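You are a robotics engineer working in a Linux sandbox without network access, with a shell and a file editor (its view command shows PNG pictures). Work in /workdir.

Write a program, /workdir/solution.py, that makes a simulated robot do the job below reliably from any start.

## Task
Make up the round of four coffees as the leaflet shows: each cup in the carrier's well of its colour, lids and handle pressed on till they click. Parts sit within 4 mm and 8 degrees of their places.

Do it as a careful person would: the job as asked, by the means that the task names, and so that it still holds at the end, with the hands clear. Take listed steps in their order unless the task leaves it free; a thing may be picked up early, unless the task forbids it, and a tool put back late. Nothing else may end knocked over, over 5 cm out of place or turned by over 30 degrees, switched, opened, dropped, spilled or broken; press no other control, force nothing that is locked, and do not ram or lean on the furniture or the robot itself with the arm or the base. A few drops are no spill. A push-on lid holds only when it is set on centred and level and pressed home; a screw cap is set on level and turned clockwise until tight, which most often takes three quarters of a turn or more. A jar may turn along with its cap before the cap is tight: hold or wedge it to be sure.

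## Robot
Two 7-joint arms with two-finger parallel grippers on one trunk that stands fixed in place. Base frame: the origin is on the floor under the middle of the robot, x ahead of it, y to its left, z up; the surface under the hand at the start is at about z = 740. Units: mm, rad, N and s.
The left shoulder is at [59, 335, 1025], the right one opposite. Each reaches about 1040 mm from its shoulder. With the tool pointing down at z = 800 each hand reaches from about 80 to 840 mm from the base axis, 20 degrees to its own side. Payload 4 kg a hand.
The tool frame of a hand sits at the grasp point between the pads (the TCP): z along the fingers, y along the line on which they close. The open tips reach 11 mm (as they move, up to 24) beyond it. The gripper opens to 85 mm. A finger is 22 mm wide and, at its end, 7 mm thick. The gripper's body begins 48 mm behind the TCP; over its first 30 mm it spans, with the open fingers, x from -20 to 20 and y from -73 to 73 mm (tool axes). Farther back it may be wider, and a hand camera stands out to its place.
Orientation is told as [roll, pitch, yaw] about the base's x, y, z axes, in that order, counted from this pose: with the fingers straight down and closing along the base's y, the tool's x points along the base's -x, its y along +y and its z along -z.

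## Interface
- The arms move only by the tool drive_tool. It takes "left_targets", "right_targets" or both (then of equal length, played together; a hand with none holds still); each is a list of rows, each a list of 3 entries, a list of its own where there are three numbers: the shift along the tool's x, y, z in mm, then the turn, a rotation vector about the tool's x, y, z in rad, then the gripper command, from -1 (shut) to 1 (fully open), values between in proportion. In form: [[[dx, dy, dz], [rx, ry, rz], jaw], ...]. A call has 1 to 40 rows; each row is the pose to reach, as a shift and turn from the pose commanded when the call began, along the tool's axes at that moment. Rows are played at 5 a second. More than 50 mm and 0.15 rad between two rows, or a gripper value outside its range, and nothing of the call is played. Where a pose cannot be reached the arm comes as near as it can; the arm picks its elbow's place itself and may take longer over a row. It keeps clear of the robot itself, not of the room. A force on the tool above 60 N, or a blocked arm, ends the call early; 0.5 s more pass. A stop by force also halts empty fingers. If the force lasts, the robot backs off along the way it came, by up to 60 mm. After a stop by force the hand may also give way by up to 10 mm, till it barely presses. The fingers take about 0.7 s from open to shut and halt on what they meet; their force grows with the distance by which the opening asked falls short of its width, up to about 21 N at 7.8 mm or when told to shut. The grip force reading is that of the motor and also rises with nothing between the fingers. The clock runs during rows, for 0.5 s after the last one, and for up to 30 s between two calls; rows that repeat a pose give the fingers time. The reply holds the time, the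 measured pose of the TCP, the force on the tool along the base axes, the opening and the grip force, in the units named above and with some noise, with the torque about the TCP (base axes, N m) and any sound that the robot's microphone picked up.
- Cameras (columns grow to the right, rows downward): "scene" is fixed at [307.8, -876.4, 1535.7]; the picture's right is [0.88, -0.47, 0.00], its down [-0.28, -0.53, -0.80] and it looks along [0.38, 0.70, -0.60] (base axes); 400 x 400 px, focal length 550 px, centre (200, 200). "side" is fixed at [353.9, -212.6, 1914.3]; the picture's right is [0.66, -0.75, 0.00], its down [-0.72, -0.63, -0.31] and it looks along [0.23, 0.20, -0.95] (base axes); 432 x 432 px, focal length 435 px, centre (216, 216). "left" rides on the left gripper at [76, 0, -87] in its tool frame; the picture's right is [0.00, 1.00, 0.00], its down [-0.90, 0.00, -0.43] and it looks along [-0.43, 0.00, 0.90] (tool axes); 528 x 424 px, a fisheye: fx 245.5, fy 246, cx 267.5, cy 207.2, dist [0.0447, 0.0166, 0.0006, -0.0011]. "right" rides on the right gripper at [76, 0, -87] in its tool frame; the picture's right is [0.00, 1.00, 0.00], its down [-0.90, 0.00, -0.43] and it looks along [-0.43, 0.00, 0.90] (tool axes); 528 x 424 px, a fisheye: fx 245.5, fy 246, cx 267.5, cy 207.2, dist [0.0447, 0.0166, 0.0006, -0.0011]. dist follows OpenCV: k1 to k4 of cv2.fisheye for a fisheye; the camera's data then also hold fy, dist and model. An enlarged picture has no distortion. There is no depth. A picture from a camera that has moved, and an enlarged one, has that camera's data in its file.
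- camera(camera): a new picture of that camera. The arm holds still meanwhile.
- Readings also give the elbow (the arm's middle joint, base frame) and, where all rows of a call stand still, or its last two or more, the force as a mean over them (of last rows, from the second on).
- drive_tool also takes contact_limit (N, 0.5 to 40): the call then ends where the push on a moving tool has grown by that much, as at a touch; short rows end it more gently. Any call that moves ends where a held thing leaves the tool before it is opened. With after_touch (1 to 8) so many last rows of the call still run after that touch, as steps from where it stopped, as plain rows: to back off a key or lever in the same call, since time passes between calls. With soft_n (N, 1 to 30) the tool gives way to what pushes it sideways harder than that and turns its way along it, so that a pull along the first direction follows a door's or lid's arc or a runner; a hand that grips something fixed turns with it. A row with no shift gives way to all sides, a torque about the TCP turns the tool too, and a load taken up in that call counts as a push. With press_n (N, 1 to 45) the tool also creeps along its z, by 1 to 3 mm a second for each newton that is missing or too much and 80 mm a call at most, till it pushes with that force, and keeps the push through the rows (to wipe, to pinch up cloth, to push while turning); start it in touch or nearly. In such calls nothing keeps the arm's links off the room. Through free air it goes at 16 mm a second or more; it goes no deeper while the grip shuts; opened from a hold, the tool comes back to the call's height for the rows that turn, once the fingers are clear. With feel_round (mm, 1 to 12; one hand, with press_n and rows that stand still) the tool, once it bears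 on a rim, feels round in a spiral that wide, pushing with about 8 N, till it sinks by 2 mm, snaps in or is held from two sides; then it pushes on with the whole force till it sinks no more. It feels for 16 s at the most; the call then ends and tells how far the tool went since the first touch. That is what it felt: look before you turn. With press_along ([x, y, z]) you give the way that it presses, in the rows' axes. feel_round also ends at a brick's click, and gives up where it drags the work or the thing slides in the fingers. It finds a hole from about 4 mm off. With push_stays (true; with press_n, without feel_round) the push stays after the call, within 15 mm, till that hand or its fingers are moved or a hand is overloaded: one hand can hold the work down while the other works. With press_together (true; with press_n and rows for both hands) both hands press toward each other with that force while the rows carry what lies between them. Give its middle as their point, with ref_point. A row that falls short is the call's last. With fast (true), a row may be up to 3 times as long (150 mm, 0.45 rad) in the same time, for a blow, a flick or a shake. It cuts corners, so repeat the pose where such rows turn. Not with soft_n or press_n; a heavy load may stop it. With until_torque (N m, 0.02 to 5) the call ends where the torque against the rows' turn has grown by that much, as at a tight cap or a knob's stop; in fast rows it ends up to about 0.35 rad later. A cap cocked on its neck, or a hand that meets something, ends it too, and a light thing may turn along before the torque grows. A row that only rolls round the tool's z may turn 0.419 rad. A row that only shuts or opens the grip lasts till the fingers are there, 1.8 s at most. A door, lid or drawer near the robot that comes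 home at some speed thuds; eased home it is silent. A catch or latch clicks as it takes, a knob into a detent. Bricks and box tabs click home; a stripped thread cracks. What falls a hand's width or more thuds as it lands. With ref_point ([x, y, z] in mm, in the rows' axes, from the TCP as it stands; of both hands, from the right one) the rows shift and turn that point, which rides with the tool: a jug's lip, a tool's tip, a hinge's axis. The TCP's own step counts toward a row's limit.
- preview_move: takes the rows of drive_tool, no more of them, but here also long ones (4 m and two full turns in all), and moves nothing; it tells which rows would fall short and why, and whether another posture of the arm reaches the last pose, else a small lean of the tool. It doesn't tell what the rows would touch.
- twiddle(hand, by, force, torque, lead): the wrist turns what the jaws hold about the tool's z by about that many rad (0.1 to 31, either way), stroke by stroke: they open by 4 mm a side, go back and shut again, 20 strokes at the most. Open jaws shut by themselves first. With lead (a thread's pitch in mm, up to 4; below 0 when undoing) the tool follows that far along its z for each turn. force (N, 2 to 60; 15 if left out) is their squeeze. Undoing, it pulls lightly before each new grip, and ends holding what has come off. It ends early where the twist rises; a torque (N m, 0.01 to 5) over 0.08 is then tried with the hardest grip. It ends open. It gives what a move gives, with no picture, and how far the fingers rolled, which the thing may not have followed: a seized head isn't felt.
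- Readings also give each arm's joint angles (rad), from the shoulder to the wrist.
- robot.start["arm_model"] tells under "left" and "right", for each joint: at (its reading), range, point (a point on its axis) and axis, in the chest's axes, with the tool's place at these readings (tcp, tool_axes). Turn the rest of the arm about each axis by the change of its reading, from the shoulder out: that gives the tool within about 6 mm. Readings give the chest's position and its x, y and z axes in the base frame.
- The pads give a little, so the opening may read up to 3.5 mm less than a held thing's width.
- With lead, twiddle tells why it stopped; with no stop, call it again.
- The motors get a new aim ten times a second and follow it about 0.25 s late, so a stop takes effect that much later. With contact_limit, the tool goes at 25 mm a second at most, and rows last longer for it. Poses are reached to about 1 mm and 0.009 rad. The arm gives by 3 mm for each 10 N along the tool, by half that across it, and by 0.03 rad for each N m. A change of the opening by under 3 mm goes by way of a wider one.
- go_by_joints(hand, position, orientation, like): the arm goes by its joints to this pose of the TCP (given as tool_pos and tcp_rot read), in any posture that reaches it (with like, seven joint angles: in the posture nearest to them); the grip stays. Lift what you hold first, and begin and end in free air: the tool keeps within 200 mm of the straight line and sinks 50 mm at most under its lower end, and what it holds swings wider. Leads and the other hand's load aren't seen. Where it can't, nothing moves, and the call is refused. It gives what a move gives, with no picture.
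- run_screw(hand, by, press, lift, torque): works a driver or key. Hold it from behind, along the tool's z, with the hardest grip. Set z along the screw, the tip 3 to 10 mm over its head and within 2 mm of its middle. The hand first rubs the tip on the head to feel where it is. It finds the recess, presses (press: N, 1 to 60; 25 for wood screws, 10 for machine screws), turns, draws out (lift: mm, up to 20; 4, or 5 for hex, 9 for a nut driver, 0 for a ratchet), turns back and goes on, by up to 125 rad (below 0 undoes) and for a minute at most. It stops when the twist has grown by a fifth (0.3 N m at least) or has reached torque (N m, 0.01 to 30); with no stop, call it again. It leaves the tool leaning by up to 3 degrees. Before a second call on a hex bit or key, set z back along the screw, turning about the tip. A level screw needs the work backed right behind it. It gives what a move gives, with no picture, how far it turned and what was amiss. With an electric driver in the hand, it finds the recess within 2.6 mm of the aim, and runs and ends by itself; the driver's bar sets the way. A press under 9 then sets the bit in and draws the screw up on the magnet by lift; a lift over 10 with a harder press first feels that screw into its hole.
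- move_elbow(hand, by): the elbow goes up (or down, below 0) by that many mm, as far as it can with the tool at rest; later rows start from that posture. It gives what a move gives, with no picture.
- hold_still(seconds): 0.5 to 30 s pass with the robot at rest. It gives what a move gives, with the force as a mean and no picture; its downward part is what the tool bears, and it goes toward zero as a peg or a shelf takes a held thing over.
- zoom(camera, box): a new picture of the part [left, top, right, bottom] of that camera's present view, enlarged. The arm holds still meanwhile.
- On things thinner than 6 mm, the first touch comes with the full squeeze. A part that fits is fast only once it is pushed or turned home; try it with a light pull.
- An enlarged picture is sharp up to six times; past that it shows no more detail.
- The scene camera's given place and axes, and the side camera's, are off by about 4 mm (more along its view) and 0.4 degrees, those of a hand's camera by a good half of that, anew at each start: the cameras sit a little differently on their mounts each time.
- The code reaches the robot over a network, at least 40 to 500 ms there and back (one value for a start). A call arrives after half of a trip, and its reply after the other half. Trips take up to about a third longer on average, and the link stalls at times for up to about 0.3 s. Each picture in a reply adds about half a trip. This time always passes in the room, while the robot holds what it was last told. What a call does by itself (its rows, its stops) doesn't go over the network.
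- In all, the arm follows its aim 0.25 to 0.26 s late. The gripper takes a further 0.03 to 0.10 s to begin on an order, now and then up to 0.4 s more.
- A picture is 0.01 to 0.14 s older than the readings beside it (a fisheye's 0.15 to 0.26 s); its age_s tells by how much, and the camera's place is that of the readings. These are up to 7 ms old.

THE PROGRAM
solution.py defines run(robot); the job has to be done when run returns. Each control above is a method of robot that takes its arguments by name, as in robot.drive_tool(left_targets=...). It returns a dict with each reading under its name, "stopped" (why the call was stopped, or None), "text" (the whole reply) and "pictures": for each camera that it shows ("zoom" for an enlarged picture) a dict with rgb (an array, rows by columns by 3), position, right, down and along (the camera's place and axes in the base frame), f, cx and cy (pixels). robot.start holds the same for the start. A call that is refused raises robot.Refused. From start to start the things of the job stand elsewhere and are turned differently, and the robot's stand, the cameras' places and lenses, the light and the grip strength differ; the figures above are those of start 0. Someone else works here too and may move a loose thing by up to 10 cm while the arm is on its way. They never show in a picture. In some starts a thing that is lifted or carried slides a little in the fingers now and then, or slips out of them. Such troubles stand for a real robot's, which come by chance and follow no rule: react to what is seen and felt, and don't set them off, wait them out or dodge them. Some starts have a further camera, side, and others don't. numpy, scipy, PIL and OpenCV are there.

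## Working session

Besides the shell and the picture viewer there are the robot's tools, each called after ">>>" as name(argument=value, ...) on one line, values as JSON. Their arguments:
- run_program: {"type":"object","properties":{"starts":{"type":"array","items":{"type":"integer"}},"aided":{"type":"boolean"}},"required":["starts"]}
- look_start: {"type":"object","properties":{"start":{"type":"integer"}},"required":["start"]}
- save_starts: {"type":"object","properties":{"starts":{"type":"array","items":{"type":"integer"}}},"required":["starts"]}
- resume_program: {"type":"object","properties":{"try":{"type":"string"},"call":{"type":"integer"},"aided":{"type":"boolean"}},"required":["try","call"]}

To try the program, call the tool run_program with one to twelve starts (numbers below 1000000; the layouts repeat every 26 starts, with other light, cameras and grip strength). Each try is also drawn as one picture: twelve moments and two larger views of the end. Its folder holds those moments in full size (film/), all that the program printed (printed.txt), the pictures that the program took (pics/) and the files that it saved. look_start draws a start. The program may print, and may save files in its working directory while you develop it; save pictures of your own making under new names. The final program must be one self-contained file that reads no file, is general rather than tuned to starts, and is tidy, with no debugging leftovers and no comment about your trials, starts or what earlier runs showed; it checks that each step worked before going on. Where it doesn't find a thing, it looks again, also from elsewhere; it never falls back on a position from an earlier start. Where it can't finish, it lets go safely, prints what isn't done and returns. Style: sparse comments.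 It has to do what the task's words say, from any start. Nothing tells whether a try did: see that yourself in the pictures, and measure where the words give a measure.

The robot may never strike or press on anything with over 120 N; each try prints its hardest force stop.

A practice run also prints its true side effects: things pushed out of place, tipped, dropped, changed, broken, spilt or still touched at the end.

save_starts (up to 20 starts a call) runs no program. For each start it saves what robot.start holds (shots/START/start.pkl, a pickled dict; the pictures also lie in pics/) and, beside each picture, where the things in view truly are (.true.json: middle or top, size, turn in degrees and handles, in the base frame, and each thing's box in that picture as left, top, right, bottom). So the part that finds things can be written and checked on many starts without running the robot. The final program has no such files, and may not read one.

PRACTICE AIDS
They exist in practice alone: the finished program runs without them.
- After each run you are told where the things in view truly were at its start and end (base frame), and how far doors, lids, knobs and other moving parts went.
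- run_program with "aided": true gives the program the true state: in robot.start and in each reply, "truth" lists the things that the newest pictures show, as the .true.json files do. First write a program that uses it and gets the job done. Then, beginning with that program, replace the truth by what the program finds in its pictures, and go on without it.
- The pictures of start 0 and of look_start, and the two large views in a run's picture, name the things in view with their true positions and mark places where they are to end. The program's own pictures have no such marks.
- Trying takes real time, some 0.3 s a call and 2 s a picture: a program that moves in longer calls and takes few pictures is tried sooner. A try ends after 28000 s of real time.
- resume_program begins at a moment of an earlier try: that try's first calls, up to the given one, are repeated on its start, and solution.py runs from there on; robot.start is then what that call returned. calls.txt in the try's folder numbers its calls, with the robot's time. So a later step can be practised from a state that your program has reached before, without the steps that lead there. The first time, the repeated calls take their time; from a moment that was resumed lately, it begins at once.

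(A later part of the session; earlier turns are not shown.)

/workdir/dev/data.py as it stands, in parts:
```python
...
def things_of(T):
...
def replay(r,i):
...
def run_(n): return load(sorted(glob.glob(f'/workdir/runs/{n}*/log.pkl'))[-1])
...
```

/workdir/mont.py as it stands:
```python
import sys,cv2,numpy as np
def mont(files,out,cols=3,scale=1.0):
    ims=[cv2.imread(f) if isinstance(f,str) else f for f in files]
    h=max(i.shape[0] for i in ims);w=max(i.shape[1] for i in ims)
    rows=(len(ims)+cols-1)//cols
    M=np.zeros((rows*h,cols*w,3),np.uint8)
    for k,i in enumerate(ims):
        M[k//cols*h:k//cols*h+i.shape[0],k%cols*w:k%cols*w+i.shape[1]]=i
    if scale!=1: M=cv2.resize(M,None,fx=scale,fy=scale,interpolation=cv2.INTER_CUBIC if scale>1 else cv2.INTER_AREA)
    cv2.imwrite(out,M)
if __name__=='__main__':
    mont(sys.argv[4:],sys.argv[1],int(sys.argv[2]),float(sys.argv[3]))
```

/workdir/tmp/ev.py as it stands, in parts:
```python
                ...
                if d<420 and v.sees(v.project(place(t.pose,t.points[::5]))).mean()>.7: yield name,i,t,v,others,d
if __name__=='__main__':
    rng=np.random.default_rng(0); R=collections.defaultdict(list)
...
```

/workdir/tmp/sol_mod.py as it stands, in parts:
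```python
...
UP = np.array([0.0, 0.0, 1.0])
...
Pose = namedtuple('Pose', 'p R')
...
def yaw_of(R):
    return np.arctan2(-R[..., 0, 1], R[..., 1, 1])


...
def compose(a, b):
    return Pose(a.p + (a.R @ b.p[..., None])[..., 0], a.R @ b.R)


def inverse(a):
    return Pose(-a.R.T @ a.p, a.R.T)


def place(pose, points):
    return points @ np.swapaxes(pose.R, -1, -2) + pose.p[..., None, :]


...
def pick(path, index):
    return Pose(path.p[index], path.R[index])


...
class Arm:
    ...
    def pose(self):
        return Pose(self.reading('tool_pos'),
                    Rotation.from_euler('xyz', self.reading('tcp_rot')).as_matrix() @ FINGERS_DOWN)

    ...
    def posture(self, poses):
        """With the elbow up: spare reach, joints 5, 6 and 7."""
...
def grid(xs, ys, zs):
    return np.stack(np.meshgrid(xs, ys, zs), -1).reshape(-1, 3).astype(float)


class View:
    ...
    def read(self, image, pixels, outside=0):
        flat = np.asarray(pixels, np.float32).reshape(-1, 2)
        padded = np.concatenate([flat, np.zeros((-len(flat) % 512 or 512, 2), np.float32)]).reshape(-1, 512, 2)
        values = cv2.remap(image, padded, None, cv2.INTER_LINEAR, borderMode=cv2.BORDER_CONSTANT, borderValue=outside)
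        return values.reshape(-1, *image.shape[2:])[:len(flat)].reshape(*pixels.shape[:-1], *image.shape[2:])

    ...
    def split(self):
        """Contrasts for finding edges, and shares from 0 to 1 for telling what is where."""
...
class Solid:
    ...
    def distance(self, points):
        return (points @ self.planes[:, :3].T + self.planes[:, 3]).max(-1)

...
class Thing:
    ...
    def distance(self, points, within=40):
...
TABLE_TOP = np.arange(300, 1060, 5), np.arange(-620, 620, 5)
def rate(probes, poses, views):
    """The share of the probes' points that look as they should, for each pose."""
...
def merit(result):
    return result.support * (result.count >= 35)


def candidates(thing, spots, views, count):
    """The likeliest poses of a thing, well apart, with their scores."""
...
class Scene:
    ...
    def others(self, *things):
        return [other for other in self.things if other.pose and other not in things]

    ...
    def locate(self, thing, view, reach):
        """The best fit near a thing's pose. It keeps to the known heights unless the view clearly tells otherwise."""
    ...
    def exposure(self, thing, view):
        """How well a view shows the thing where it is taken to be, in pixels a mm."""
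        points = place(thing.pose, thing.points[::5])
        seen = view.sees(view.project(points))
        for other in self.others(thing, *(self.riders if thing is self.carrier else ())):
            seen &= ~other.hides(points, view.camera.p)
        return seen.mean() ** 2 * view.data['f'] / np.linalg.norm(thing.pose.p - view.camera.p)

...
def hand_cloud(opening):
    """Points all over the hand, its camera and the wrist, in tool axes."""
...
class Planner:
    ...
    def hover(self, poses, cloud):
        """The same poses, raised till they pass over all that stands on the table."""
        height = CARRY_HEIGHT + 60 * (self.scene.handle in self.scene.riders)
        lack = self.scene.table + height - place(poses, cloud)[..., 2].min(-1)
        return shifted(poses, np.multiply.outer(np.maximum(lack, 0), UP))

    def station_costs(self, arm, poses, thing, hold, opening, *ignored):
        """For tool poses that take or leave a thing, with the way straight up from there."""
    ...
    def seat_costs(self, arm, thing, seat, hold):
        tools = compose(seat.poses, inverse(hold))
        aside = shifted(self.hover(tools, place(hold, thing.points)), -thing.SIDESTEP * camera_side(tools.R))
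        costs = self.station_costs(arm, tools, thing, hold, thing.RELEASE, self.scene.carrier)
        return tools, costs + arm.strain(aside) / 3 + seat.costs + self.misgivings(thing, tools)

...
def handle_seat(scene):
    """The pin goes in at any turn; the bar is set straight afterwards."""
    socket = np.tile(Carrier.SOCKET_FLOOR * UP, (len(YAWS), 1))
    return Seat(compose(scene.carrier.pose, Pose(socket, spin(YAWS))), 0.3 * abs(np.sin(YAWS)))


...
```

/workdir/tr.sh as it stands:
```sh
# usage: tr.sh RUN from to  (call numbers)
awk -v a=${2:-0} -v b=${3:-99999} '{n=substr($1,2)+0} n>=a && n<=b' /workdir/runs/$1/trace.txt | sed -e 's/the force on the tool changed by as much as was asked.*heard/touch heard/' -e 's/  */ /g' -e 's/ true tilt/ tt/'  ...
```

```bash
cd /workdir && export PYTHONPATH=dev:tmp:$PYTHONPATH OMP_NUM_THREADS=1 OPENBLAS_NUM_THREADS=1 && cat > tmp/h1.py <<'EOF'
from data import *
r=run_(sys.argv[1]); i=len(r.log)-1
sc,a,v=replay(r,i); pl=Planner(sc); arms=list(r.arms.values())
for x in arms: x.load=None
for t in sc.things: print(t.name,t.pose and t.pose.p, t.pose and np.degrees(yaw_of(t.pose.R)).round(), t in sc.riders)
h=sc.handle; print(h.pose.R)
seat=handle_seat(sc)
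for arm in arms:
    for grip,extra in h.grips:
        tool=compose(h.pose,grip); tools=pick(tool,None)
        above=pl.hover(tools,place(inverse(grip),h.points))
        cloud=np.concatenate([hand_cloud(h.OPENING),hand_cloud(h.WIDTH)[60::7]])
        gaps={o.name+str(k):min(o.distance(place(Pose(tools.p+t*(above.p-tools.p),tools.R),cloud)).min() for t in (0,.3,.65)).round(1) for k,o in enumerate(sc.others(h))}
        print(arm.name,'take',pl.station_costs(arm,tools,h,inverse(grip),h.OPENING),np.ravel(arm.posture(tools)),np.ravel(arm.posture(above)),{k:float(g) for k,g in gaps.items() if g<20})
        print('   seat',np.sort(pl.seat_costs(arm,h,seat,inverse(grip))[1])[:8])
EOF
python3 tmp/h1.py 052_start24; W=170 sh tr.sh 052_start24 | tail -50
```

```text
carrier [629.24 -18.01 740.03] 78.0 False
leaflet [ 815. -100.  740.] -0.0 False
red cup [575.5  -54.11 800.53] 0.0 True
green cup [592.62  34.29 800.53] -0.0 True
blue cup [663.77 -72.18 800.53] -0.0 True
yellow cup [681.89  16.22 800.53] -0.0 True
lid [663.77 -72.18 802.33] -0.0 True
lid [575.5  -54.11 802.33] 0.0 True
lid [682.43  14.47 819.12] 33.0 False
lid [592.62  34.29 802.33] -0.0 True
handle [ 666.94 -110.39  748.03] -104.0 False
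[[-0.24  0.   -0.97]
 [-0.97 -0.    0.24]
 [ 0.    1.    0.  ]]
left take [inf] [170.93   0.54   0.45   2.15] [159.34   0.39   0.62   2.32] {'carrier0': -8.4, 'red cup2': -18.8, 'blue cup4': 18.7, 'lid6': 18.6, 'lid7': -3.8}
   seat [1.48 1.75 2.24 2.61 3.33  inf  inf  inf]
left take [inf] [199.14   1.     0.35   1.67] [189.85   0.66   0.48   2.04] {'carrier0': -10.1, 'red cup2': -19.2, 'blue cup4': 19.6, 'lid6': 19.8, 'lid7': -3.8}
   seat [0.65 0.78 1.05 1.75 2.16 2.95 3.48  inf]
left take [inf] [222.32   1.53   0.35   1.12] [215.95   1.05   0.41   1.64] {'carrier0': -11.3, 'red cup2': -19.1, 'lid7': -3.8}
   seat [0.55 0.58 0.7  1.01 1.07 1.88 2.08 2.75]
right take [inf] [198.5   -0.89   0.43   1.52] [211.85  -0.61   0.59   1.83] {'carrier0': -8.4, 'red cup2': -18.8, 'blue cup4': 18.7, 'lid6': 18.6, 'lid7': -3.8}
   seat [1.43 1.44 1.57 1.75 1.85 2.86 3.16 3.64]
right take [inf] [176.66  -1.29   0.44   1.07] [187.3   -0.91   0.55   1.5 ] {'carrier0': -10.1, 'red cup2': -19.2, 'blue cup4': 19.6, 'lid6': 19.8, 'lid7': -3.8}
   seat [0.65 0.78 0.87 1.29 1.3  1.6  1.61 2.04]
right take [inf] [159.61  -1.58   0.52   0.74] [166.87  -1.2    0.56   1.18] {'carrier0': -11.3, 'red cup2': -19.1, 'lid7': -3.8}
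   seat [0.58 0.71 0.72 0.73 0.81 0.85 0.91 1.12]
[289 392s] pressed True (576.3 -54.6 810.0) F (-3.0 -2.9 15.5)
[290 394s] jaw 70.0 -> 70.1 grip 0.1 (576.6 -54.5 809.6) F (1.1 0.3 -0.6)
[290 394s] == cover cpu 40
[293 399s] at right (470 -540 1080) yaw (157) tilt (0) j (-0.7 0.4 -0.3 1.3 0.1 1.5 -0.0)
[295 404s] at left (440 -194 850) yaw (-169) tilt (0) j (1.0 1.0 0.1 0.9 -0.1 1.3 -1.1)
[297 405s] pic 52 left
[297 405s] measure True sup 1.00/100 lid (438.5 -194.6 747.8) tilt 0.0 ERR (0.5 0.4 -0.2) tt 0 yaw -104.0
[301 412s] pic 53 left
[301 412s] measure True sup 0.94/93 lid (439.0 -194.7 747.8) tilt 0.0 ERR (1.0 0.3 -0.2) tt 0 yaw -104.0
[307 417s] jaw 0 -> 56.5 grip 27.9 (439.0 -195.4 761.1) F (0.7 0.4 2.2)
[310 422s] pic 54 left
[310 422s] hold sup 0.98/71 (-1.4 -0.1 14.7) open 56.5 lid (436.3 -195.0 841.8) tilt 0.2 ERR (-0.7 0.0 -1.2) tt 0 yaw -104.0
[313 426s] at left (645 -20 858) yaw (-135) tilt (0) j (0.6 1.1 0.2 0.7 -0.2 1.4 -1.2)
[315 427s] pic 55 left
[315 427s] hold sup 0.69/0 (-1.4 -0.1 14.7) open 56.5 lid (644.2 -23.6 843.9) tilt 0.2 ERR (0.2 0.4 -1.1) tt 0 yaw -71.0
[315 427s] measure True sup 0.77/256 carrier (629.2 -18.0 755.5) tilt 0.0 yaw 78.1 ERR (0.2 1.0 -1.5) tt 1 yaw 78.0
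[315 427s] seated red cup (575.5 -54.1 773.5) tilt 0.0 ERR (0.5 -1.1 -1.5) tt 1 yaw 161.0 off well (0.5 -0.7 0.0)
[315 427s] seated green cup (592.6 34.3 773.5) tilt 0.0 ERR (-0.4 -0.7 -3.5) tt 1 yaw -142.0 off well (-1.2 -1.9 -0.0)
[315 427s] seated blue cup (663.8 -72.2 773.5) tilt 0.0 ERR (-0.2 1.8 -1.5) tt 1 yaw 161.0 off well (-0.9 0.1 0.0)
[315 427s] seated yellow cup (681.9 16.2 773.5) tilt 0.0 ERR (-1.1 -0.8 -3.5) tt 1 yaw -130.0 off well (-1.6 -1.2 0.0)
[317 430s] at left (683 17 858) yaw (-135) tilt (0) j (0.5 1.1 0.2 0.5 -0.2 1.5 -1.2)
[321 434s] pic 56 left
[321 434s] hold sup 0.62/0 (-1.4 -0.1 14.7) open 56.5 lid (682.4 14.5 819.1) tilt 0.3 ERR (-0.6 -0.5 -1.9) tt 0 yaw -71.0
[321 434s] stayed True
[325 440s]  row 6 (left hand): touch  (684.0 17.8 818.6) F (-0.7 -0.8 1.9) open 56.5
[325 440s] inserted (1.1 0.5 1.6)
[326 442s]  stopped: None heard: snap (685.9 17.2 815.1) F (-0.8 2.9 15.5) open 57.1
[326 442s] pressed True (685.9 17.2 815.1) F (-0.8 2.9 15.5)
[327 445s] jaw 70.0 -> 69.9 grip 0.1 (685.8 17.2 815.5) F (-0.2 -0.8 0.5)
[327 445s] == stand_handle cpu 44
[327 445s] SETBACK no grip brings the handle to its place
[329 447s] == stand_handle cpu 44
[329 447s] SETBACK no grip brings the handle to its place
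[330 448s] == stand_handle cpu 44
[330 448s] SETBACK no grip brings the handle to its place
[331 449s] == stand_handle cpu 44
[331 449s] SETBACK no grip brings the handle to its place
[332 450s] == stand_handle cpu 44
[332 450s] SETBACK no grip brings the handle to its place
[333 452s] == stand_handle cpu 44
[333 452s] SETBACK no grip brings the handle to its place
[334 453s] == stand_handle cpu 44
[334 453s] SETBACK no grip brings the handle to its place
[335 454s] == stand_handle cpu 44
[335 454s] SETBACK no grip brings the handle to its place
[336 455s] == stand_handle cpu 44
[336 455s] SETBACK no grip brings the handle to its place
[337 456s] == withdraw cpu 44
[339 460s] at left (470 540 1080) yaw (-157) tilt (0) j (-0.3 0.4 0.3 1.3 -0.1 1.5 0.2)
[339 460s] end cpu 44
```

View /workdir/runs/052_start24/film.png

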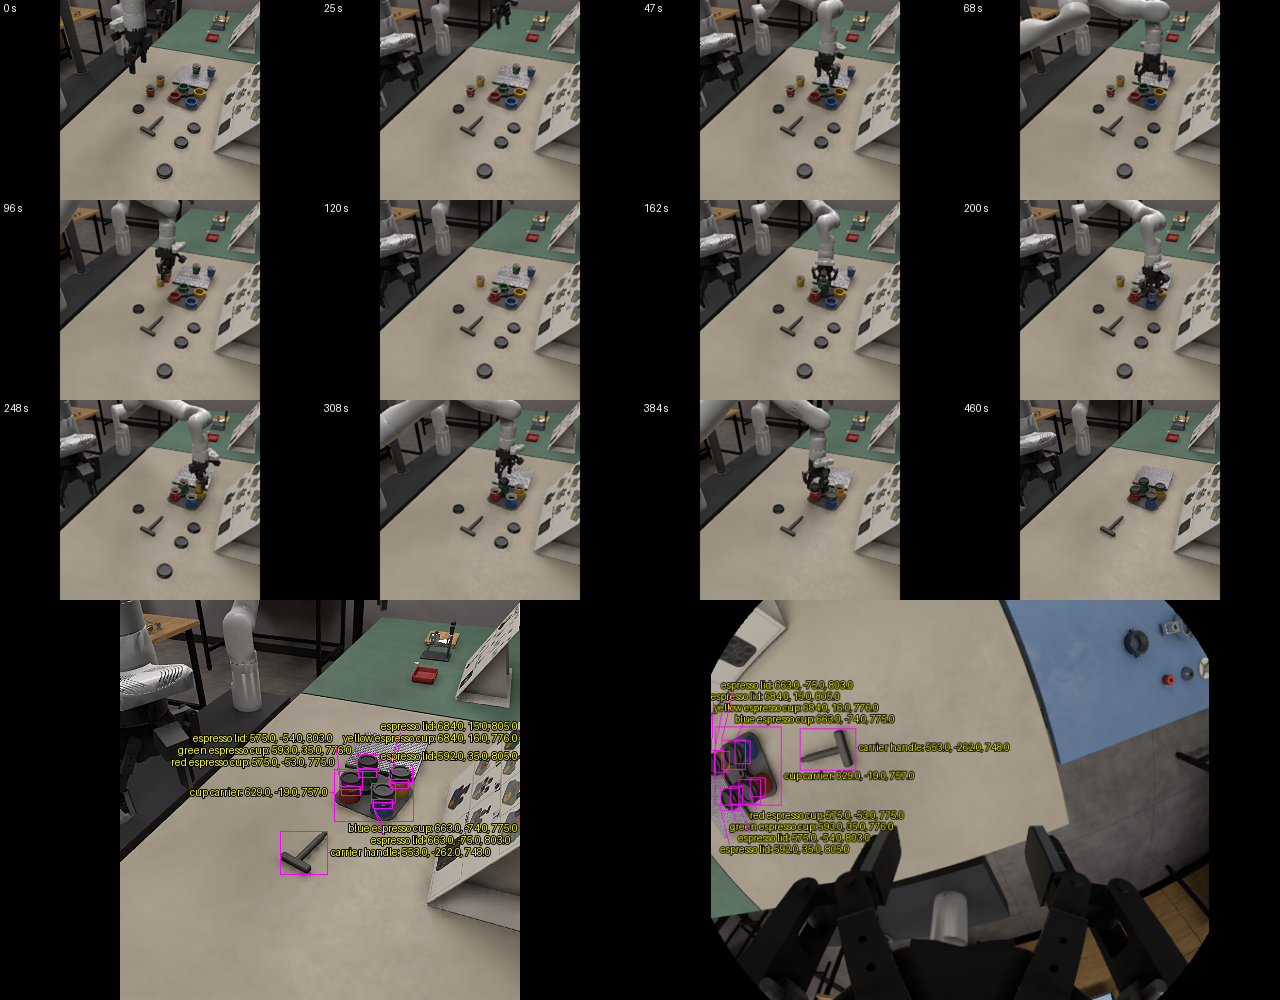

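```bash
cd /workdir && grep -n "handle" runs/052_start24/trace.txt | head -30 | cut -c1-200; echo; grep -n "handle" runs/052_start25/trace.txt | head -12 | cut -c1-200; W=170 sh tr.sh 052_start24 0 30; cat dev/24_fit.py dev/20_view.py
```

```text
28:[18 27s]       measure True sup 0.87/181 handle (552.8 -262.3 748.0) tilt 90.0 ERR (-0.2 -0.3 0.0) true tilt 90 yaw -13.0
29:[18 27s]       find handle True (566.8 -203.5 748.0)
57:[48 77s]       measure False sup 0.60/123 handle (552.8 -262.3 748.0) tilt 90.0 ERR (-0.2 -0.3 0.0) true tilt 90 yaw -13.0
58:[48 77s]       measure False sup 0.60/123 handle (552.8 -262.3 748.0) tilt 90.0 ERR (-0.2 -0.3 0.0) true tilt 90 yaw -13.0
59:[48 77s]       measure False sup 0.60/123 handle (555.4 -259.5 748.0) tilt 90.0 ERR (2.4 2.5 0.0)!! true tilt 90 yaw -13.0
60:[48 77s]       measure False sup 0.60/123 handle (555.2 -274.8 748.0) tilt 90.0 ERR (2.2 -12.8 0.0)!! true tilt 90 yaw -13.0
61:[48 77s]       measure False sup 0.14/78 handle (445.7 -124.4 748.0) tilt 90.0 ERR (-107.3 137.6 0.0)!! true tilt 90 yaw -13.0
62:[48 77s]       measure False sup 0.18/78 handle (434.3 -103.0 748.0) tilt 90.0 ERR (-118.7 159.0 0.0)!! true tilt 90 yaw -13.0
63:[48 77s]       measure False sup 0.15/109 handle (447.0 -140.6 748.0) tilt 90.0 ERR (-106.0 121.4 0.0)!! true tilt 90 yaw -13.0
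64:[48 77s]       measure False sup 0.13/86 handle (441.7 -104.4 748.0) tilt 90.0 ERR (-111.3 157.6 0.0)!! true tilt 90 yaw -13.0
65:[48 77s]       find handle False 
76:[61 95s]       measure True sup 0.82/155 handle (553.2 -259.5 748.0) tilt 90.0 ERR (0.2 2.5 0.0)!! true tilt 90 yaw -13.0
134:[133 194s]       measure True sup 0.72/155 handle (553.9 -259.9 748.0) tilt 90.0 ERR (0.9 2.1 0.0)!! true tilt 90 yaw -13.0
242:[263 358s]       measure False sup 0.55/168 handle (553.9 -259.9 748.0) tilt 90.0 ERR (0.9 2.1 0.0)!! true tilt 90 yaw -13.0
243:[263 358s]       measure False sup 0.55/168 handle (553.9 -259.9 748.0) tilt 90.0 ERR (0.9 2.1 0.0)!! true tilt 90 yaw -13.0
244:[263 358s]       measure False sup 0.55/168 handle (552.4 -268.5 748.0) tilt 90.0 ERR (-0.6 -6.5 0.0)!! true tilt 90 yaw -13.0
245:[263 358s]       measure False sup 0.55/168 handle (556.2 -268.7 748.0) tilt 90.0 ERR (3.2 -6.7 0.0)!! true tilt 90 yaw -13.0
246:[263 358s]       measure True sup 0.62/84 handle (608.1 -96.1 748.0) tilt 90.0 ERR (55.1 165.9 0.0)!! true tilt 90 yaw -13.0
247:[263 358s]       find handle True (666.9 -110.4 748.0)
298:[327 445s] == stand_handle cpu 44
299:[327 445s]   SETBACK no grip brings the handle to its place
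300:[329 447s] == stand_handle cpu 44
301:[329 447s]   SETBACK no grip brings the handle to its place
302:[330 448s] == stand_handle cpu 44
303:[330 448s]   SETBACK no grip brings the handle to its place
304:[331 449s] == stand_handle cpu 44
305:[331 449s]   SETBACK no grip brings the handle to its place
306:[332 450s] == stand_handle cpu 44
307:[332 450s]   SETBACK no grip brings the handle to its place
308:[333 452s] == stand_handle cpu 44

29:[18 28s]       measure True sup 0.88/173 handle (530.2 -169.0 748.0) tilt 90.0 ERR (-0.8 2.0 0.0)!! true tilt 90 yaw 24.0
30:[18 28s]       find handle True (505.1 -113.9 748.0)
121:[131 193s]       measure True sup 0.64/160 handle (529.5 -171.5 746.6) tilt 90.0 ERR (-1.5 -0.5 -1.4) true tilt 90 yaw 24.0
283:[312 448s]       measure False sup 0.54/139 handle (529.5 -171.5 746.6) tilt 90.0 ERR (-1.5 -0.5 -1.4) true tilt 90 yaw 24.0
284:[312 448s]       measure False sup 0.54/139 handle (529.5 -171.5 746.6) tilt 90.0 ERR (-1.5 -0.5 -1.4) true tilt 90 yaw 24.0
285:[312 448s]       measure False sup 0.54/139 handle (533.3 -171.6 746.6) tilt 90.0 ERR (2.3 -0.6 -1.4)!! true tilt 90 yaw 24.0
286:[312 448s]       measure False sup 0.26/110 handle (651.2 -189.5 746.6) tilt 90.0 ERR (120.2 -18.5 -1.4)!! true tilt 90 yaw 24.0
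287:[312 448s]       measure False sup 0.17/119 handle (633.0 -198.0 746.6) tilt 90.0 ERR (102.0 -27.0 -1.4)!! true tilt 90 yaw 24.0
288:[312 448s]       measure False sup 0.35/120 handle (544.2 -181.3 746.6) tilt 90.0 ERR (13.2 -10.3 -1.4)!! true tilt 90 yaw 24.0
289:[312 448s]       find handle False 
339:[376 544s] == stand_handle cpu 37
343:[383 554s]       measure True sup 0.85/181 handle (530.6 -169.8 746.6) tilt 90.0 ERR (-0.4 1.2 -1.4) true tilt 90 yaw 24.0
[3 8s] at left (470 540 1080) yaw (-157) tilt (0) j (-0.3 0.4 0.3 1.3 -0.1 1.5 0.2)
[6 14s] at right (565 -285 1027) yaw (-174) tilt (14) j (-0.2 0.3 -0.4 1.6 0.2 1.0 -0.1)
[8 15s] pic 0 right
[10 18s] at right (661 -34 1027) yaw (-154) tilt (14) j (0.3 0.8 -0.4 0.9 0.3 1.3 -0.2)
[12 19s] pic 1 right
[14 22s] at right (470 -540 1080) yaw (157) tilt (0) j (-0.6 0.4 -0.2 1.3 0.1 1.5 0.0)
[16 25s] at left (516 232 1027) yaw (167) tilt (14) j (0.2 0.2 -0.0 1.7 0.0 1.0 0.0)
[18 27s] pic 2 left
[18 27s] measure True sup 0.66/725 carrier (629.4 -18.7 755.5) tilt 0.0 yaw 78.2 ERR (-0.6 0.3 -1.5) tt 1 yaw 78.0
[18 27s] find carrier True (629.4 -18.7 740.0)
[18 27s] find leaflet True (815.0 -100.0 740.0)
[18 27s] measure True sup 0.60/147 red cup (445.1 -72.5 767.0) tilt 0.0 ERR (-0.9 -4.5 0.0)!! tt 0 yaw 171.0
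[18 27s] find red cup True (445.1 -72.5 794.0)
[18 27s] measure True sup 0.46/103 green cup (615.5 214.9 784.0) tilt 0.0 ERR (-1.5 -2.1 -1.0)!! tt 0 yaw -120.0
[18 27s] find green cup True (615.5 214.9 811.0)
[18 27s] measure True sup 0.55/128 blue cup (712.4 215.8 767.0) tilt 0.0 ERR (7.4 -2.2 -18.0)!! tt 0 yaw -177.0
[18 27s] find blue cup True (712.4 215.8 794.0)
[18 27s] measure True sup 0.56/138 yellow cup (458.0 34.7 767.0) tilt 0.0 ERR (-1.0 -3.3 0.0)!! tt 0 yaw -141.0
[18 27s] find yellow cup True (458.0 34.7 794.0)
[18 27s] measure True sup 1.00/83 lid (691.6 -315.9 747.8) tilt 0.0 ERR (1.6 -0.9 -0.2) tt 0 yaw -6.0
[18 27s] find lid True (691.6 -315.9 747.8)
[18 27s] measure True sup 0.85/87 lid (719.2 -218.2 747.8) tilt 0.0 ERR (1.2 0.8 -0.2) tt 0 yaw 120.0
[18 27s] find lid True (719.2 -218.2 747.8)
[18 27s] measure True sup 0.80/88 lid (437.7 -194.3 747.8) tilt 0.0 ERR (-0.3 0.7 -0.2) tt 0 yaw -104.0
[18 27s] find lid True (437.7 -194.3 747.8)
[18 27s] measure True sup 0.79/89 lid (674.2 -460.1 747.8) tilt 0.0 ERR (0.2 -1.1 -0.2) tt 0 yaw 160.0
[18 27s] find lid True (674.2 -460.1 747.8)
[18 27s] measure True sup 0.87/181 handle (552.8 -262.3 748.0) tilt 90.0 ERR (-0.2 -0.3 0.0) tt 90 yaw -13.0
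[18 27s] find handle True (566.8 -203.5 748.0)
[20 35s] at left (635 5 943) yaw (76) tilt (6) j (0.4 1.0 -0.4 0.7 0.2 1.5 1.2)
[22 36s] pic 3 left
[22 36s] measure True sup 0.75/728 carrier (627.3 -18.3 755.5) tilt 0.0 yaw 78.4 ERR (-2.7 0.7 -1.5)!! tt 1 yaw 78.0
[24 40s] at left (582 30 861) yaw (134) tilt (20) j (0.4 0.7 -0.2 1.6 -0.0 0.5 0.4)
[26 41s] pic 4 left
[26 41s] measure True sup 0.77/700 carrier (628.5 -20.4 755.5) tilt 0.0 yaw 78.5 ERR (-1.5 -1.4 -1.5)!! tt 1 yaw 78.0
[28 45s] at left (615 -39 866) yaw (-126) tilt (0) j (0.7 1.0 0.4 0.8 -0.3 1.4 -1.4)
[30 47s] pic 5 left
[30 47s] measure True sup 0.71/675 carrier (631.5 -19.6 755.5) tilt 0.0 yaw 78.6 ERR (1.5 -0.6 -1.5) tt 1 yaw 78.0
[30 47s] tuned sup 0.76 left (-2.1 0.6 1.5) (0.0020 -0.0003 -0.0001) table (740.0) carrier (629.7 -18.5 755.5) tilt 0.0 yaw 78.4 ERR (-0.3 0.5 -1.5) tt 1 yaw 78.0


Match = namedtuple('Match', 'view points trust pixels normals scales weights')
Fit = namedtuple('Fit', 'pose support count')


def trace(view, points, outward, edge, reach):
    """Looks across an expected edge, by up to reach, for the real one."""
    at = view.project(points)
    normals = view.project(points + outward) - at
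    scales = np.linalg.norm(normals, axis=1) + 1e-6
    normals /= scales[:, None]
    gap = int(np.clip(round(np.median(scales) * (3.2 if edge.profile == 'ridge' else 1.2)), 3, 12))
    spans = np.maximum(reach * scales, 1.8)
    count = int(2 * min(spans.max(), 60)) + 1
    steps = 0.5 * np.arange(-count - gap, count + gap + 1)
    line = view.read(view.channels[edge.channel], at[:, None] + normals[:, None] * steps[:, None])
    line = cv2.GaussianBlur(line, (0, 0), 1.0 + 0.12 * gap, sigmaY=0.01)
    inside, middle, outside = line[:, :-2 * gap], line[:, gap:-gap], line[:, 2 * gap:]
    if edge.profile == 'ridge':
        response = 2.5 * (middle - np.maximum(inside, outside)) + 0.25 * abs(inside - outside)
    else:
        response = (outside - inside) * (1 if edge.profile == 'rise' else -1)
    steps = steps[gap:-gap]
    peaks = (response[:, 1:-1] >= response[:, :-2]) & (response[:, 1:-1] > response[:, 2:])
    liking = np.where(peaks, response[:, 1:-1], 0) * np.maximum(1 - 0.8 * (steps[1:-1] / spans[:, None]) ** 2, 0)
    best, rows = liking.argmax(1) + 1, np.arange(len(at))
    before, peak, after = (response[rows, best + k] for k in (-1, 0, 1))
    offsets = steps[best] + np.clip(0.25 * (after - before) / (2 * peak - before - after + 1e-9), -0.5, 0.5)
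    weights = np.clip(liking.max(1) / (0.1 * np.clip(view.read(view.channels['light'], at), 0.35, 1)) - 0.3, 0, 1)
    seen = view.sees(at - 2 * normals) & view.sees(at + 2 * normals)
    burnt = view.read(view.channels['burnt'], at[:, None] + normals[:, None] * np.c_[[-gap / 2, 0, gap / 2]])
    seen &= (weights > 0.5) | (burnt.mean(1) < 0.6)
    return at + offsets[:, None] * normals, normals, scales, weights, seen


def match(thing, pose, view, reach, others=()):
    eye = view.camera.p
    found = []
    for edge in thing.edges((eye - pose.p) @ pose.R):
        points, outward = place(pose, edge.points), edge.outward @ pose.R.T
        if len(points):
            *traced, seen = trace(view, points, outward, edge, reach)
            for other in others:
                seen &= ~other.hides(points + outward, eye, behind=thing.merges_with(other))
            found.append([column[seen] for column in (edge.points, np.full(len(seen), edge.trust), *traced)])
    return Match(view, *(np.concatenate(column) for column in zip(*found)))


def misses(found, pose):
    """Distances between the expected and the real edges, in units of what is usual."""
    pixels = ((found.view.project(place(pose, found.points)) - found.pixels) * found.normals).sum(1)
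    return pixels / np.hypot(0.3, 0.2 * found.scales)


def softened(found, pose, width):
    error = misses(found, pose) / width
    return found.trust * found.weights * np.sign(error) * np.sqrt(np.log1p(error ** 2))


def support(found, pose):
    """The share of the expected edges that the picture bears out."""
    return (found.trust * found.weights * (abs(misses(found, pose)) < 2.5)).sum() / (found.trust.sum() + 1e-9)


def moved(pose, change):
    return Pose(pose.p + change[:3], turn(change[3:]) @ pose.R)


def fit(thing, guess, views, leeway, reach=6, others=()):
    """Lays a thing's edges onto those in the views. leeway: how far it may shift (3) and turn (3)."""
    freedoms = np.diag(leeway) if np.ndim(leeway) == 1 else leeway
    freedoms = freedoms[np.any(freedoms, axis=1)]
    amounts = np.zeros(len(freedoms))
    for span in (reach, reach, reach / 2, 2, 1.5):
        matches = [match(thing, moved(guess, amounts @ freedoms), view, span, others) for view in views]

        def residuals(amounts):
            pose = moved(guess, amounts @ freedoms)
            return np.concatenate([amounts, *(softened(found, pose, span / 1.5) for found in matches)])

        amounts = least_squares(residuals, amounts, method='lm', max_nfev=60, xtol=1e-3, ftol=1e-3).x
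    pose = moved(guess, amounts @ freedoms)
    return Fit(pose, min(support(found, pose) for found in matches), sum(len(found.points) for found in matches))


def calibrate(arm, carrier, views, others, height_doubt):
    """Finds how the hand's camera really sits, from views of the carrier from several sides."""
    spread = np.array([2.5, 2.5, 4, 0.005, 0.005, 0.005, 20, 20, height_doubt, 0.2])
    guess = Pose(np.array([*carrier.pose.p[:2], NOMINAL_TABLE]), carrier.pose.R)

    def apply(amounts):
        values = amounts * spread
        arm.mount_error = values[:6]
        return moved(guess, np.array([*values[6:9], 0, 0, values[9]]))

    amounts = np.zeros(len(spread))
    for span in (7, 5, 3, 2, 1.5):
        pose = apply(amounts)
        matches = [match(carrier, pose, view, span, others) for view in views]

        def residuals(amounts):
            pose = apply(amounts)
            return np.concatenate([3 * amounts, *(softened(found, pose, span / 1.5) for found in matches)])

        amounts = least_squares(residuals, amounts, method='lm', max_nfev=150, xtol=1e-3, ftol=1e-4).x
    pose = apply(amounts)
    return Fit(pose, min(support(found, pose) for found in matches), sum(len(found.points) for found in matches))


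COLOURS = ('red', 'green', 'blue', 'yellow')
# Hue, its spread and the saturation from which a colour counts.
TINTS = {'red': (0.0, 0.42, 0.2), 'green': (2.45, 0.6, 0.12), 'blue': (3.8, 0.5, 0.22), 'yellow': (0.85, 0.35, 0.22)}
NOMINAL_TABLE = 740.0
CAMERA_MOUNT = np.array([76.0, 0.0, -87.0])


def ramp(value, start, end):
    return np.clip((value - start) / (end - start), 0, 1)


def grid(xs, ys, zs):
    return np.stack(np.meshgrid(xs, ys, zs), -1).reshape(-1, 3).astype(float)


class View:
    """One picture with its camera. Colours are taken relative to the table's."""

    def __init__(self, picture, arm=None, white=None):
        self.data, self.arm = picture, arm
        self.rgb = np.asarray(picture['rgb'], np.float32)
        axes = Rotation.from_matrix(np.array([picture[k] for k in ('right', 'down', 'along')]).T).as_matrix()
        self.given = Pose(np.array(picture['position'], float), axes)
        self.blocked = np.zeros(self.rgb.shape[:2], np.uint8)
        if picture.get('model') == 'fisheye':
            rows, columns = np.indices(self.blocked.shape)
            self.blocked[np.hypot(columns - picture['cx'], rows - picture['cy']) > 1.12 * picture['f']] = 1
        if arm:
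            self.tool = arm.pose
            self.given = Pose(self.tool.p + self.tool.R @ CAMERA_MOUNT, axes)
            self.block_hand(arm.opening)
        self.white = self.table_colour() if white is None else white
        self.channels = self.split()

    @property
    def camera(self):
        if not self.arm:
            return self.given
        return compose(self.given, Pose(self.arm.mount_error[:3], turn(self.arm.mount_error[3:])))

    def project(self, points):
        camera, data = self.camera, self.data
        local = (points - camera.p) @ camera.R
        if data.get('model') == 'fisheye':
            radius = np.hypot(local[..., 0], local[..., 1]) + 1e-9
            angle = np.minimum(np.arctan2(radius, local[..., 2]), 1.7)
            scale = angle * np.polyval([*data['dist'][::-1], 1], angle ** 2) / radius
        else:
            scale = 1 / np.maximum(local[..., 2], 1e-3)
        focal = [data['f'], data.get('fy', data['f'])]
        return local[..., :2] * scale[..., None] * focal + [data['cx'] - 0.5, data['cy'] - 0.5]

    def block_hand(self, opening):
        grow = max(1, round(self.data['f'] * 0.022))
        for block in hand_blocks(opening):
            outline = np.concatenate([block, (block[:, None] + block[None]).reshape(-1, 3) / 2])
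            pixels = np.clip(self.project(place(self.tool, outline)), -5000, 5000)
            hull = cv2.convexHull(pixels.round().astype(np.int32))
            cv2.fillConvexPoly(self.blocked, hull, 1)
            cv2.polylines(self.blocked, [hull], True, 1, 2 * grow)

    def read(self, image, pixels, outside=0):
        flat = np.asarray(pixels, np.float32).reshape(-1, 2)
        padded = np.concatenate([flat, np.zeros((-len(flat) % 512 or 512, 2), np.float32)]).reshape(-1, 512, 2)
        values = cv2.remap(image, padded, None, cv2.INTER_LINEAR, borderMode=cv2.BORDER_CONSTANT, borderValue=outside)
        return values.reshape(-1, *image.shape[2:])[:len(flat)].reshape(*pixels.shape[:-1], *image.shape[2:])

    def sees(self, pixels):
        return self.read(self.blocked, pixels, 1) == 0

    def table_colour(self):
        pixels = self.project(grid(np.arange(330, 850, 8), np.arange(-500, 500, 8), NOMINAL_TABLE))
        colours = self.read(self.rgb, pixels[self.sees(pixels)])
        if len(colours) < 50:
            colours = self.rgb.reshape(-1, 3)
        return np.median(colours[colours.sum(1) >= np.quantile(colours.sum(1), 0.4)], axis=0) + 1e-3

    def split(self):
        """Contrasts for finding edges, and shares from 0 to 1 for telling what is where."""
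        r, g, b = np.moveaxis(self.rgb / self.white, -1, 0).astype(np.float32)
        grey = (r + g + b) / 3
        channels = {'grey': grey, 'bright': np.max([r, g, b], axis=0),
                    'red': r - g, 'green': 2 * (g - r), 'blue': b - r, 'yellow': (r + g) / 2 - b}
        u, v = r - (g + b) / 2, 0.866 * (g - b)
        saturation, hue = np.hypot(u, v) / (grey + 0.2), np.arctan2(v, u)
        for colour, (middle, spread, least) in TINTS.items():
            channels['is ' + colour] = (ramp(saturation, 0.75 * least, 1.25 * least)
                                        * ramp(abs(wrap(hue - middle)), spread + 0.1, spread - 0.1))
        channels['coloured'] = np.max([channels['is ' + colour] for colour in COLOURS], axis=0)
        channels['plain'] = 1 - channels['coloured']
        channels['dark'] = ramp(grey, 0.78, 0.58) * channels['plain']
        channels['pale'] = ramp(grey, 0.55, 0.75) * channels['plain']
        channels['light'] = cv2.blur(grey, (9, 9))
        channels['burnt'] = np.float32(self.rgb[..., 1] > 244)
        channels['bare'] = cv2.erode(ramp(grey, 0.62, 0.8) * channels['plain'], np.ones((4, 4)))
        return channels
```

```bash
cd /workdir && export PYTHONPATH=dev:tmp:$PYTHONPATH OMP_NUM_THREADS=1 OPENBLAS_NUM_THREADS=1 && W=170 sh tr.sh 052_start24 260 264; echo; for r in 052_start48 052_start49; do echo $r; grep -n -B14 "is not where it was" runs/$r/trace.txt | sed -e 's/  */ /g' -e 's/ true tilt/ tt/' | cut -c1-150; done; cat tmp/v.py
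```

```text
[261 357s] at right (718 -219 850) yaw (112) tilt (0) j (0.1 1.0 -0.1 0.8 0.1 1.3 -1.4)
[263 358s] pic 47 right
[263 358s] measure True sup 1.00/107 lid (718.0 -219.0 747.8) tilt 0.0 ERR (-0.0 0.0 -0.2) tt 0 yaw 120.0
[263 358s] measure False sup 0.55/168 handle (553.9 -259.9 748.0) tilt 90.0 ERR (0.9 2.1 0.0)!! tt 90 yaw -13.0
[263 358s] measure False sup 0.55/168 handle (553.9 -259.9 748.0) tilt 90.0 ERR (0.9 2.1 0.0)!! tt 90 yaw -13.0
[263 358s] measure False sup 0.55/168 handle (552.4 -268.5 748.0) tilt 90.0 ERR (-0.6 -6.5 0.0)!! tt 90 yaw -13.0
[263 358s] measure False sup 0.55/168 handle (556.2 -268.7 748.0) tilt 90.0 ERR (3.2 -6.7 0.0)!! tt 90 yaw -13.0
[263 358s] measure True sup 0.62/84 handle (608.1 -96.1 748.0) tilt 90.0 ERR (55.1 165.9 0.0)!! tt 90 yaw -13.0
[263 358s] find handle True (666.9 -110.4 748.0)

052_start48
174-[188 273s] == cover cpu 24
175-[190 281s] at left (470 540 1080) yaw (-157) tilt (0) j (0.0 0.4 0.8 1.3 -0.3 1.5 0.4)
176-[192 285s] at right (734 -219 846) yaw (158) tilt (0) j (0.0 1.1 -0.5 0.6 0.4 1.4 -0.7)
177-[194 286s] pic 37 right
178-[194 286s] measure True sup 1.00/106 lid (734.9 -220.0 747.8) tilt 0.0 ERR (-0.1 -0.0 -0.2) tt 0 yaw 106.0
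179-[194 286s] measure True sup 0.92/91 lid (672.2 -361.6 747.8) tilt 0.0 ERR (0.2 0.4 -0.2) tt 0 yaw 56.0
180-[198 295s] pic 38 right
181-[198 295s] measure False sup 0.10/80 lid (734.9 -220.0 747.8) tilt 0.0 ERR (62.9 15.0 -0.2)!! tt 0 yaw 106.0
182-[198 295s] measure False sup 0.10/80 lid (734.9 -220.0 747.8) tilt 0.0 ERR (62.9 15.0 -0.2)!! tt 0 yaw 106.0
183-[198 295s] measure False sup 0.16/51 lid (698.9 -248.0 747.8) tilt 0.0 ERR (26.9 -13.0 -0.2)!! tt 0 yaw 106.0
184-[198 295s] measure False sup 0.11/78 lid (714.9 -244.0 747.8) tilt 0.0 ERR (42.9 -9.0 -0.2)!! tt 0 yaw 106.0
185-[198 295s] measure False sup 0.13/21 lid (678.9 -212.0 747.8) tilt 0.0 ERR (6.9 23.0 -0.2)!! tt 0 yaw 106.0
186-[198 295s] measure False sup 0.14/72 lid (702.9 -232.0 747.8) tilt 0.0 ERR (30.9 3.0 -0.2)!! tt 0 yaw 106.0
187-[198 295s] find lid False 
188:[198 295s] SETBACK the lid is not where it was
052_start49
178-[190 253s] measure True sup 0.85/113 yellow cup (555.5 -84.3 773.5) tilt 0.0 ERR (-0.5 0.7 -0.5) tt 0 yaw 12.0
179-[190 253s] == cover cpu 23
180-[192 259s] at left (470 540 1080) yaw (-157) tilt (0) j (-0.3 0.4 0.2 1.3 -0.1 1.5 0.1)
181-[194 262s] at right (766 -374 847) yaw (135) tilt (9) j (-0.1 1.1 -0.3 0.7 0.4 1.2 -0.9)
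182-[196 263s] pic 37 right
183-[196 263s] measure True sup 1.00/89 lid (769.6 -373.4 747.8) tilt 0.0 ERR (0.6 0.6 -0.2) tt 0 yaw -112.0
184-[200 270s] pic 38 right
185-[200 270s] measure False sup 0.06/94 lid (769.6 -373.4 747.8) tilt 0.0 ERR (61.6 -5.4 -0.2)!! tt 0 yaw -112.0
186-[200 270s] measure False sup 0.09/77 lid (769.6 -373.4 747.8) tilt 0.0 ERR (61.6 -5.4 -0.2)!! tt 0 yaw -112.0
187-[200 270s] measure False sup 0.17/37 lid (725.6 -385.4 747.8) tilt 0.0 ERR (17.6 -17.4 -0.2)!! tt 0 yaw -112.0
188-[200 270s] measure False sup 0.09/54 lid (737.6 -373.4 747.8) tilt 0.0 ERR (29.6 -5.4 -0.2)!! tt 0 yaw -112.0
189-[200 270s] measure False sup 1.00/17 lid (721.6 -353.4 747.8) tilt 0.0 ERR (13.6 14.6 -0.2)!! tt 0 yaw -112.0
190-[200 270s] measure False sup 0.17/67 lid (737.6 -397.4 747.8) tilt 0.0 ERR (29.6 -29.4 -0.2)!! tt 0 yaw -112.0
191-[200 270s] find lid False 
192:[200 270s] SETBACK the lid is not where it was
# usage: v.py RUN:pic,pic ... ; draws the load (or the thing named by env T) on the pictures
from data import *
ims=[]; k=float(os.environ.get('K',1.5)); crop=eval(os.environ.get('C','(130,40,400,424)')); cols=int(os.environ.get('N',4))
for a_ in sys.argv[1:]:
    name,idx=a_.split(':'); r=run_(name)
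    for i in map(int,idx.split(',')):
        sc,a,v=replay(r,i); im=cv2.resize(v.rgb.astype(np.uint8)[...,::-1],None,fx=k,fy=k,interpolation=cv2.INTER_CUBIC)
        T=os.environ.get('T')
        ts=[t for t in (things_of(v.truth) if os.environ.get('TRUE') else sc.others(sc.leaflet)) if T=='all' or T in t.name] if T else [a.load] if a.load else []
        for t in ts:
            f=match(t,t.pose,v,1.5,[o for o in sc.others(t) if np.linalg.norm(o.pose.p-t.pose.p)>4]); px=v.project(place(t.pose,f.points)); e=misses(f,t.pose)
            for p,w,m in zip(px,f.weights,e): cv2.circle(im,tuple((((p+.5)*k-.5)*8).round().astype(int)),8,(0,255,0) if w>.5 and abs(m)<2.5 else (255,0,255),-1,cv2.LINE_AA,3)
        x0,y0,x1,y1=[int(c*k) for c in crop]
        ims.append(label(im[y0:y1,x0:x1].copy(),f'{name} {i}'))
while len(ims)%cols and len(ims)>cols: ims.append(ims[0]*0)
cv2.imwrite('tmp/a.png',np.vstack([np.hstack(ims[i:i+cols]) for i in range(0,len(ims),cols)]))
```

```bash
cd /workdir && export PYTHONPATH=dev:tmp:$PYTHONPATH OMP_NUM_THREADS=1 OPENBLAS_NUM_THREADS=1 && grep -n "pic " runs/052_start25/trace.txt | grep "^28[0-3]" ; T=handle K=1.6 C="(60,0,480,424)" N=2 python3 tmp/v.py 052_start24:47 052_start25:$(grep "pic " runs/052_start25/trace.txt | grep "^\[312 " | awk '{print $4}')
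```

```text
280:[312 448s]   pic 58 right
```

View /workdir/tmp/a.png

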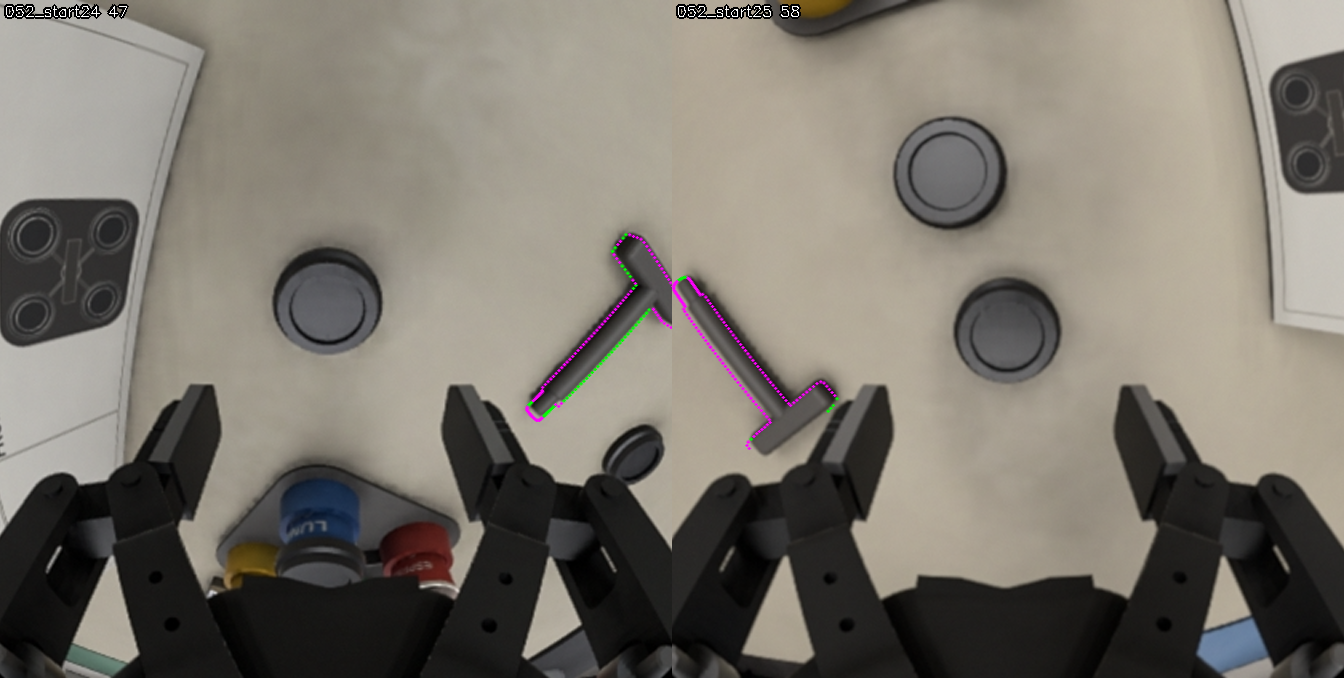

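```bash
cd /workdir && export PYTHONPATH=dev:tmp:$PYTHONPATH OMP_NUM_THREADS=1 OPENBLAS_NUM_THREADS=1 && nproc && cat > tmp/h2.py <<'EOF'
# for every recorded picture: all candidates of the handle and of a lid over the whole table; score, merit, true or false
from data import *
from multiprocessing import Pool
def job(name):
    r=run_(name); out=[]
    for i in range(0,len(r.log),2):
        sc,a,v=replay(r,i)
        if not sc.carrier.pose or not v.truth or a.load: continue
        T=things_of(v.truth)
        for thing in (sc.handle, next((l for l in sc.lids if l not in sc.riders),None)):
            if thing is None or thing in sc.riders or not thing.pose: continue
            spots=grid(*TABLE_TOP,sc.table+np.array(thing.levels))
            for other in sc.others(thing):
                if isinstance(other,(Carrier,Leaflet,type(thing))): spots=spots[other.distance(spots*[1,1,0]+other.pose.p[2]*UP)>8]
            before=thing.pose
            for rank,(pose,score) in enumerate(candidates(thing,spots,[v],6)):
                thing.pose=pose; ex=sc.exposure(thing,v)
                if ex<=.25: continue
                b=sc.locate(thing,v,13 if thing is sc.handle else 8)
                ok=any(type(t) is type(thing) and np.linalg.norm(t.pose.p-b.pose.p)<12 for t in T) or np.linalg.norm(before.p-b.pose.p)<12
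                sc2=np.prod([rate(p,pick(b.pose,None),[v])[0] for p in (thing.turned_marks or thing.marks)])
                pts=place(b.pose,thing.points); gap=min(o.distance(pts).min() for o in sc.others(thing))
                out.append((name,i,thing.name,rank,round(score,2),round(sc2,2),round(merit(b),2),b.count,round(ex,2),ok,round(gap),b.pose.p.round().tolist()))
            thing.pose=before
    return out
if __name__=='__main__':
    names=sorted(p.split('/')[-2] for p in glob.glob('/workdir/runs/05[02]_*/log.pkl')+glob.glob('/workdir/runs/049_*/log.pkl'))
    with Pool(int(os.cpu_count())) as p: res=sum(p.map(job,names,1),[])
    pickle.dump(res,open('tmp/h2.pkl','wb')); print(len(res))
EOF
time timeout 570 python3 tmp/h2.py
```

```text
1
real	9m30.024s
user	0m0.550s
sys	0m0.114s
```

```bash
cd /workdir && export PYTHONPATH=dev:tmp:$PYTHONPATH OMP_NUM_THREADS=1 OPENBLAS_NUM_THREADS=1 && pkill -f h2.py; python3 - <<'EOF'
s=open('tmp/h2.py').read()
s=s.replace("for i in range(0,len(r.log),2):","for i in [0,1,2,*range(9+len(name)%3,len(r.log),5)]:").replace("if not sc.carrier.pose or not v.truth or a.load: continue","if not sc.carrier.pose:\n            sc=replay(r,4)[0]; a,v=replay(r,i)[1:]\n        if not v.truth or a.load: continue")
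s=s[:s.index("    with Pool")]+"""    res=[]
    for n in names[::-1]:
        res+=job(n); pickle.dump(res,open('tmp/h2.pkl','wb')); print(n,len(res),flush=True)
"""
open('tmp/h2.py','w').write(s)
EOF
time timeout 560 python3 tmp/h2.py | tail -3
```

```text
049_start53 1400
049_start52 1449
049_start45 1495
real	8m19.686s
user	6m9.886s
sys	0m1.794s
```

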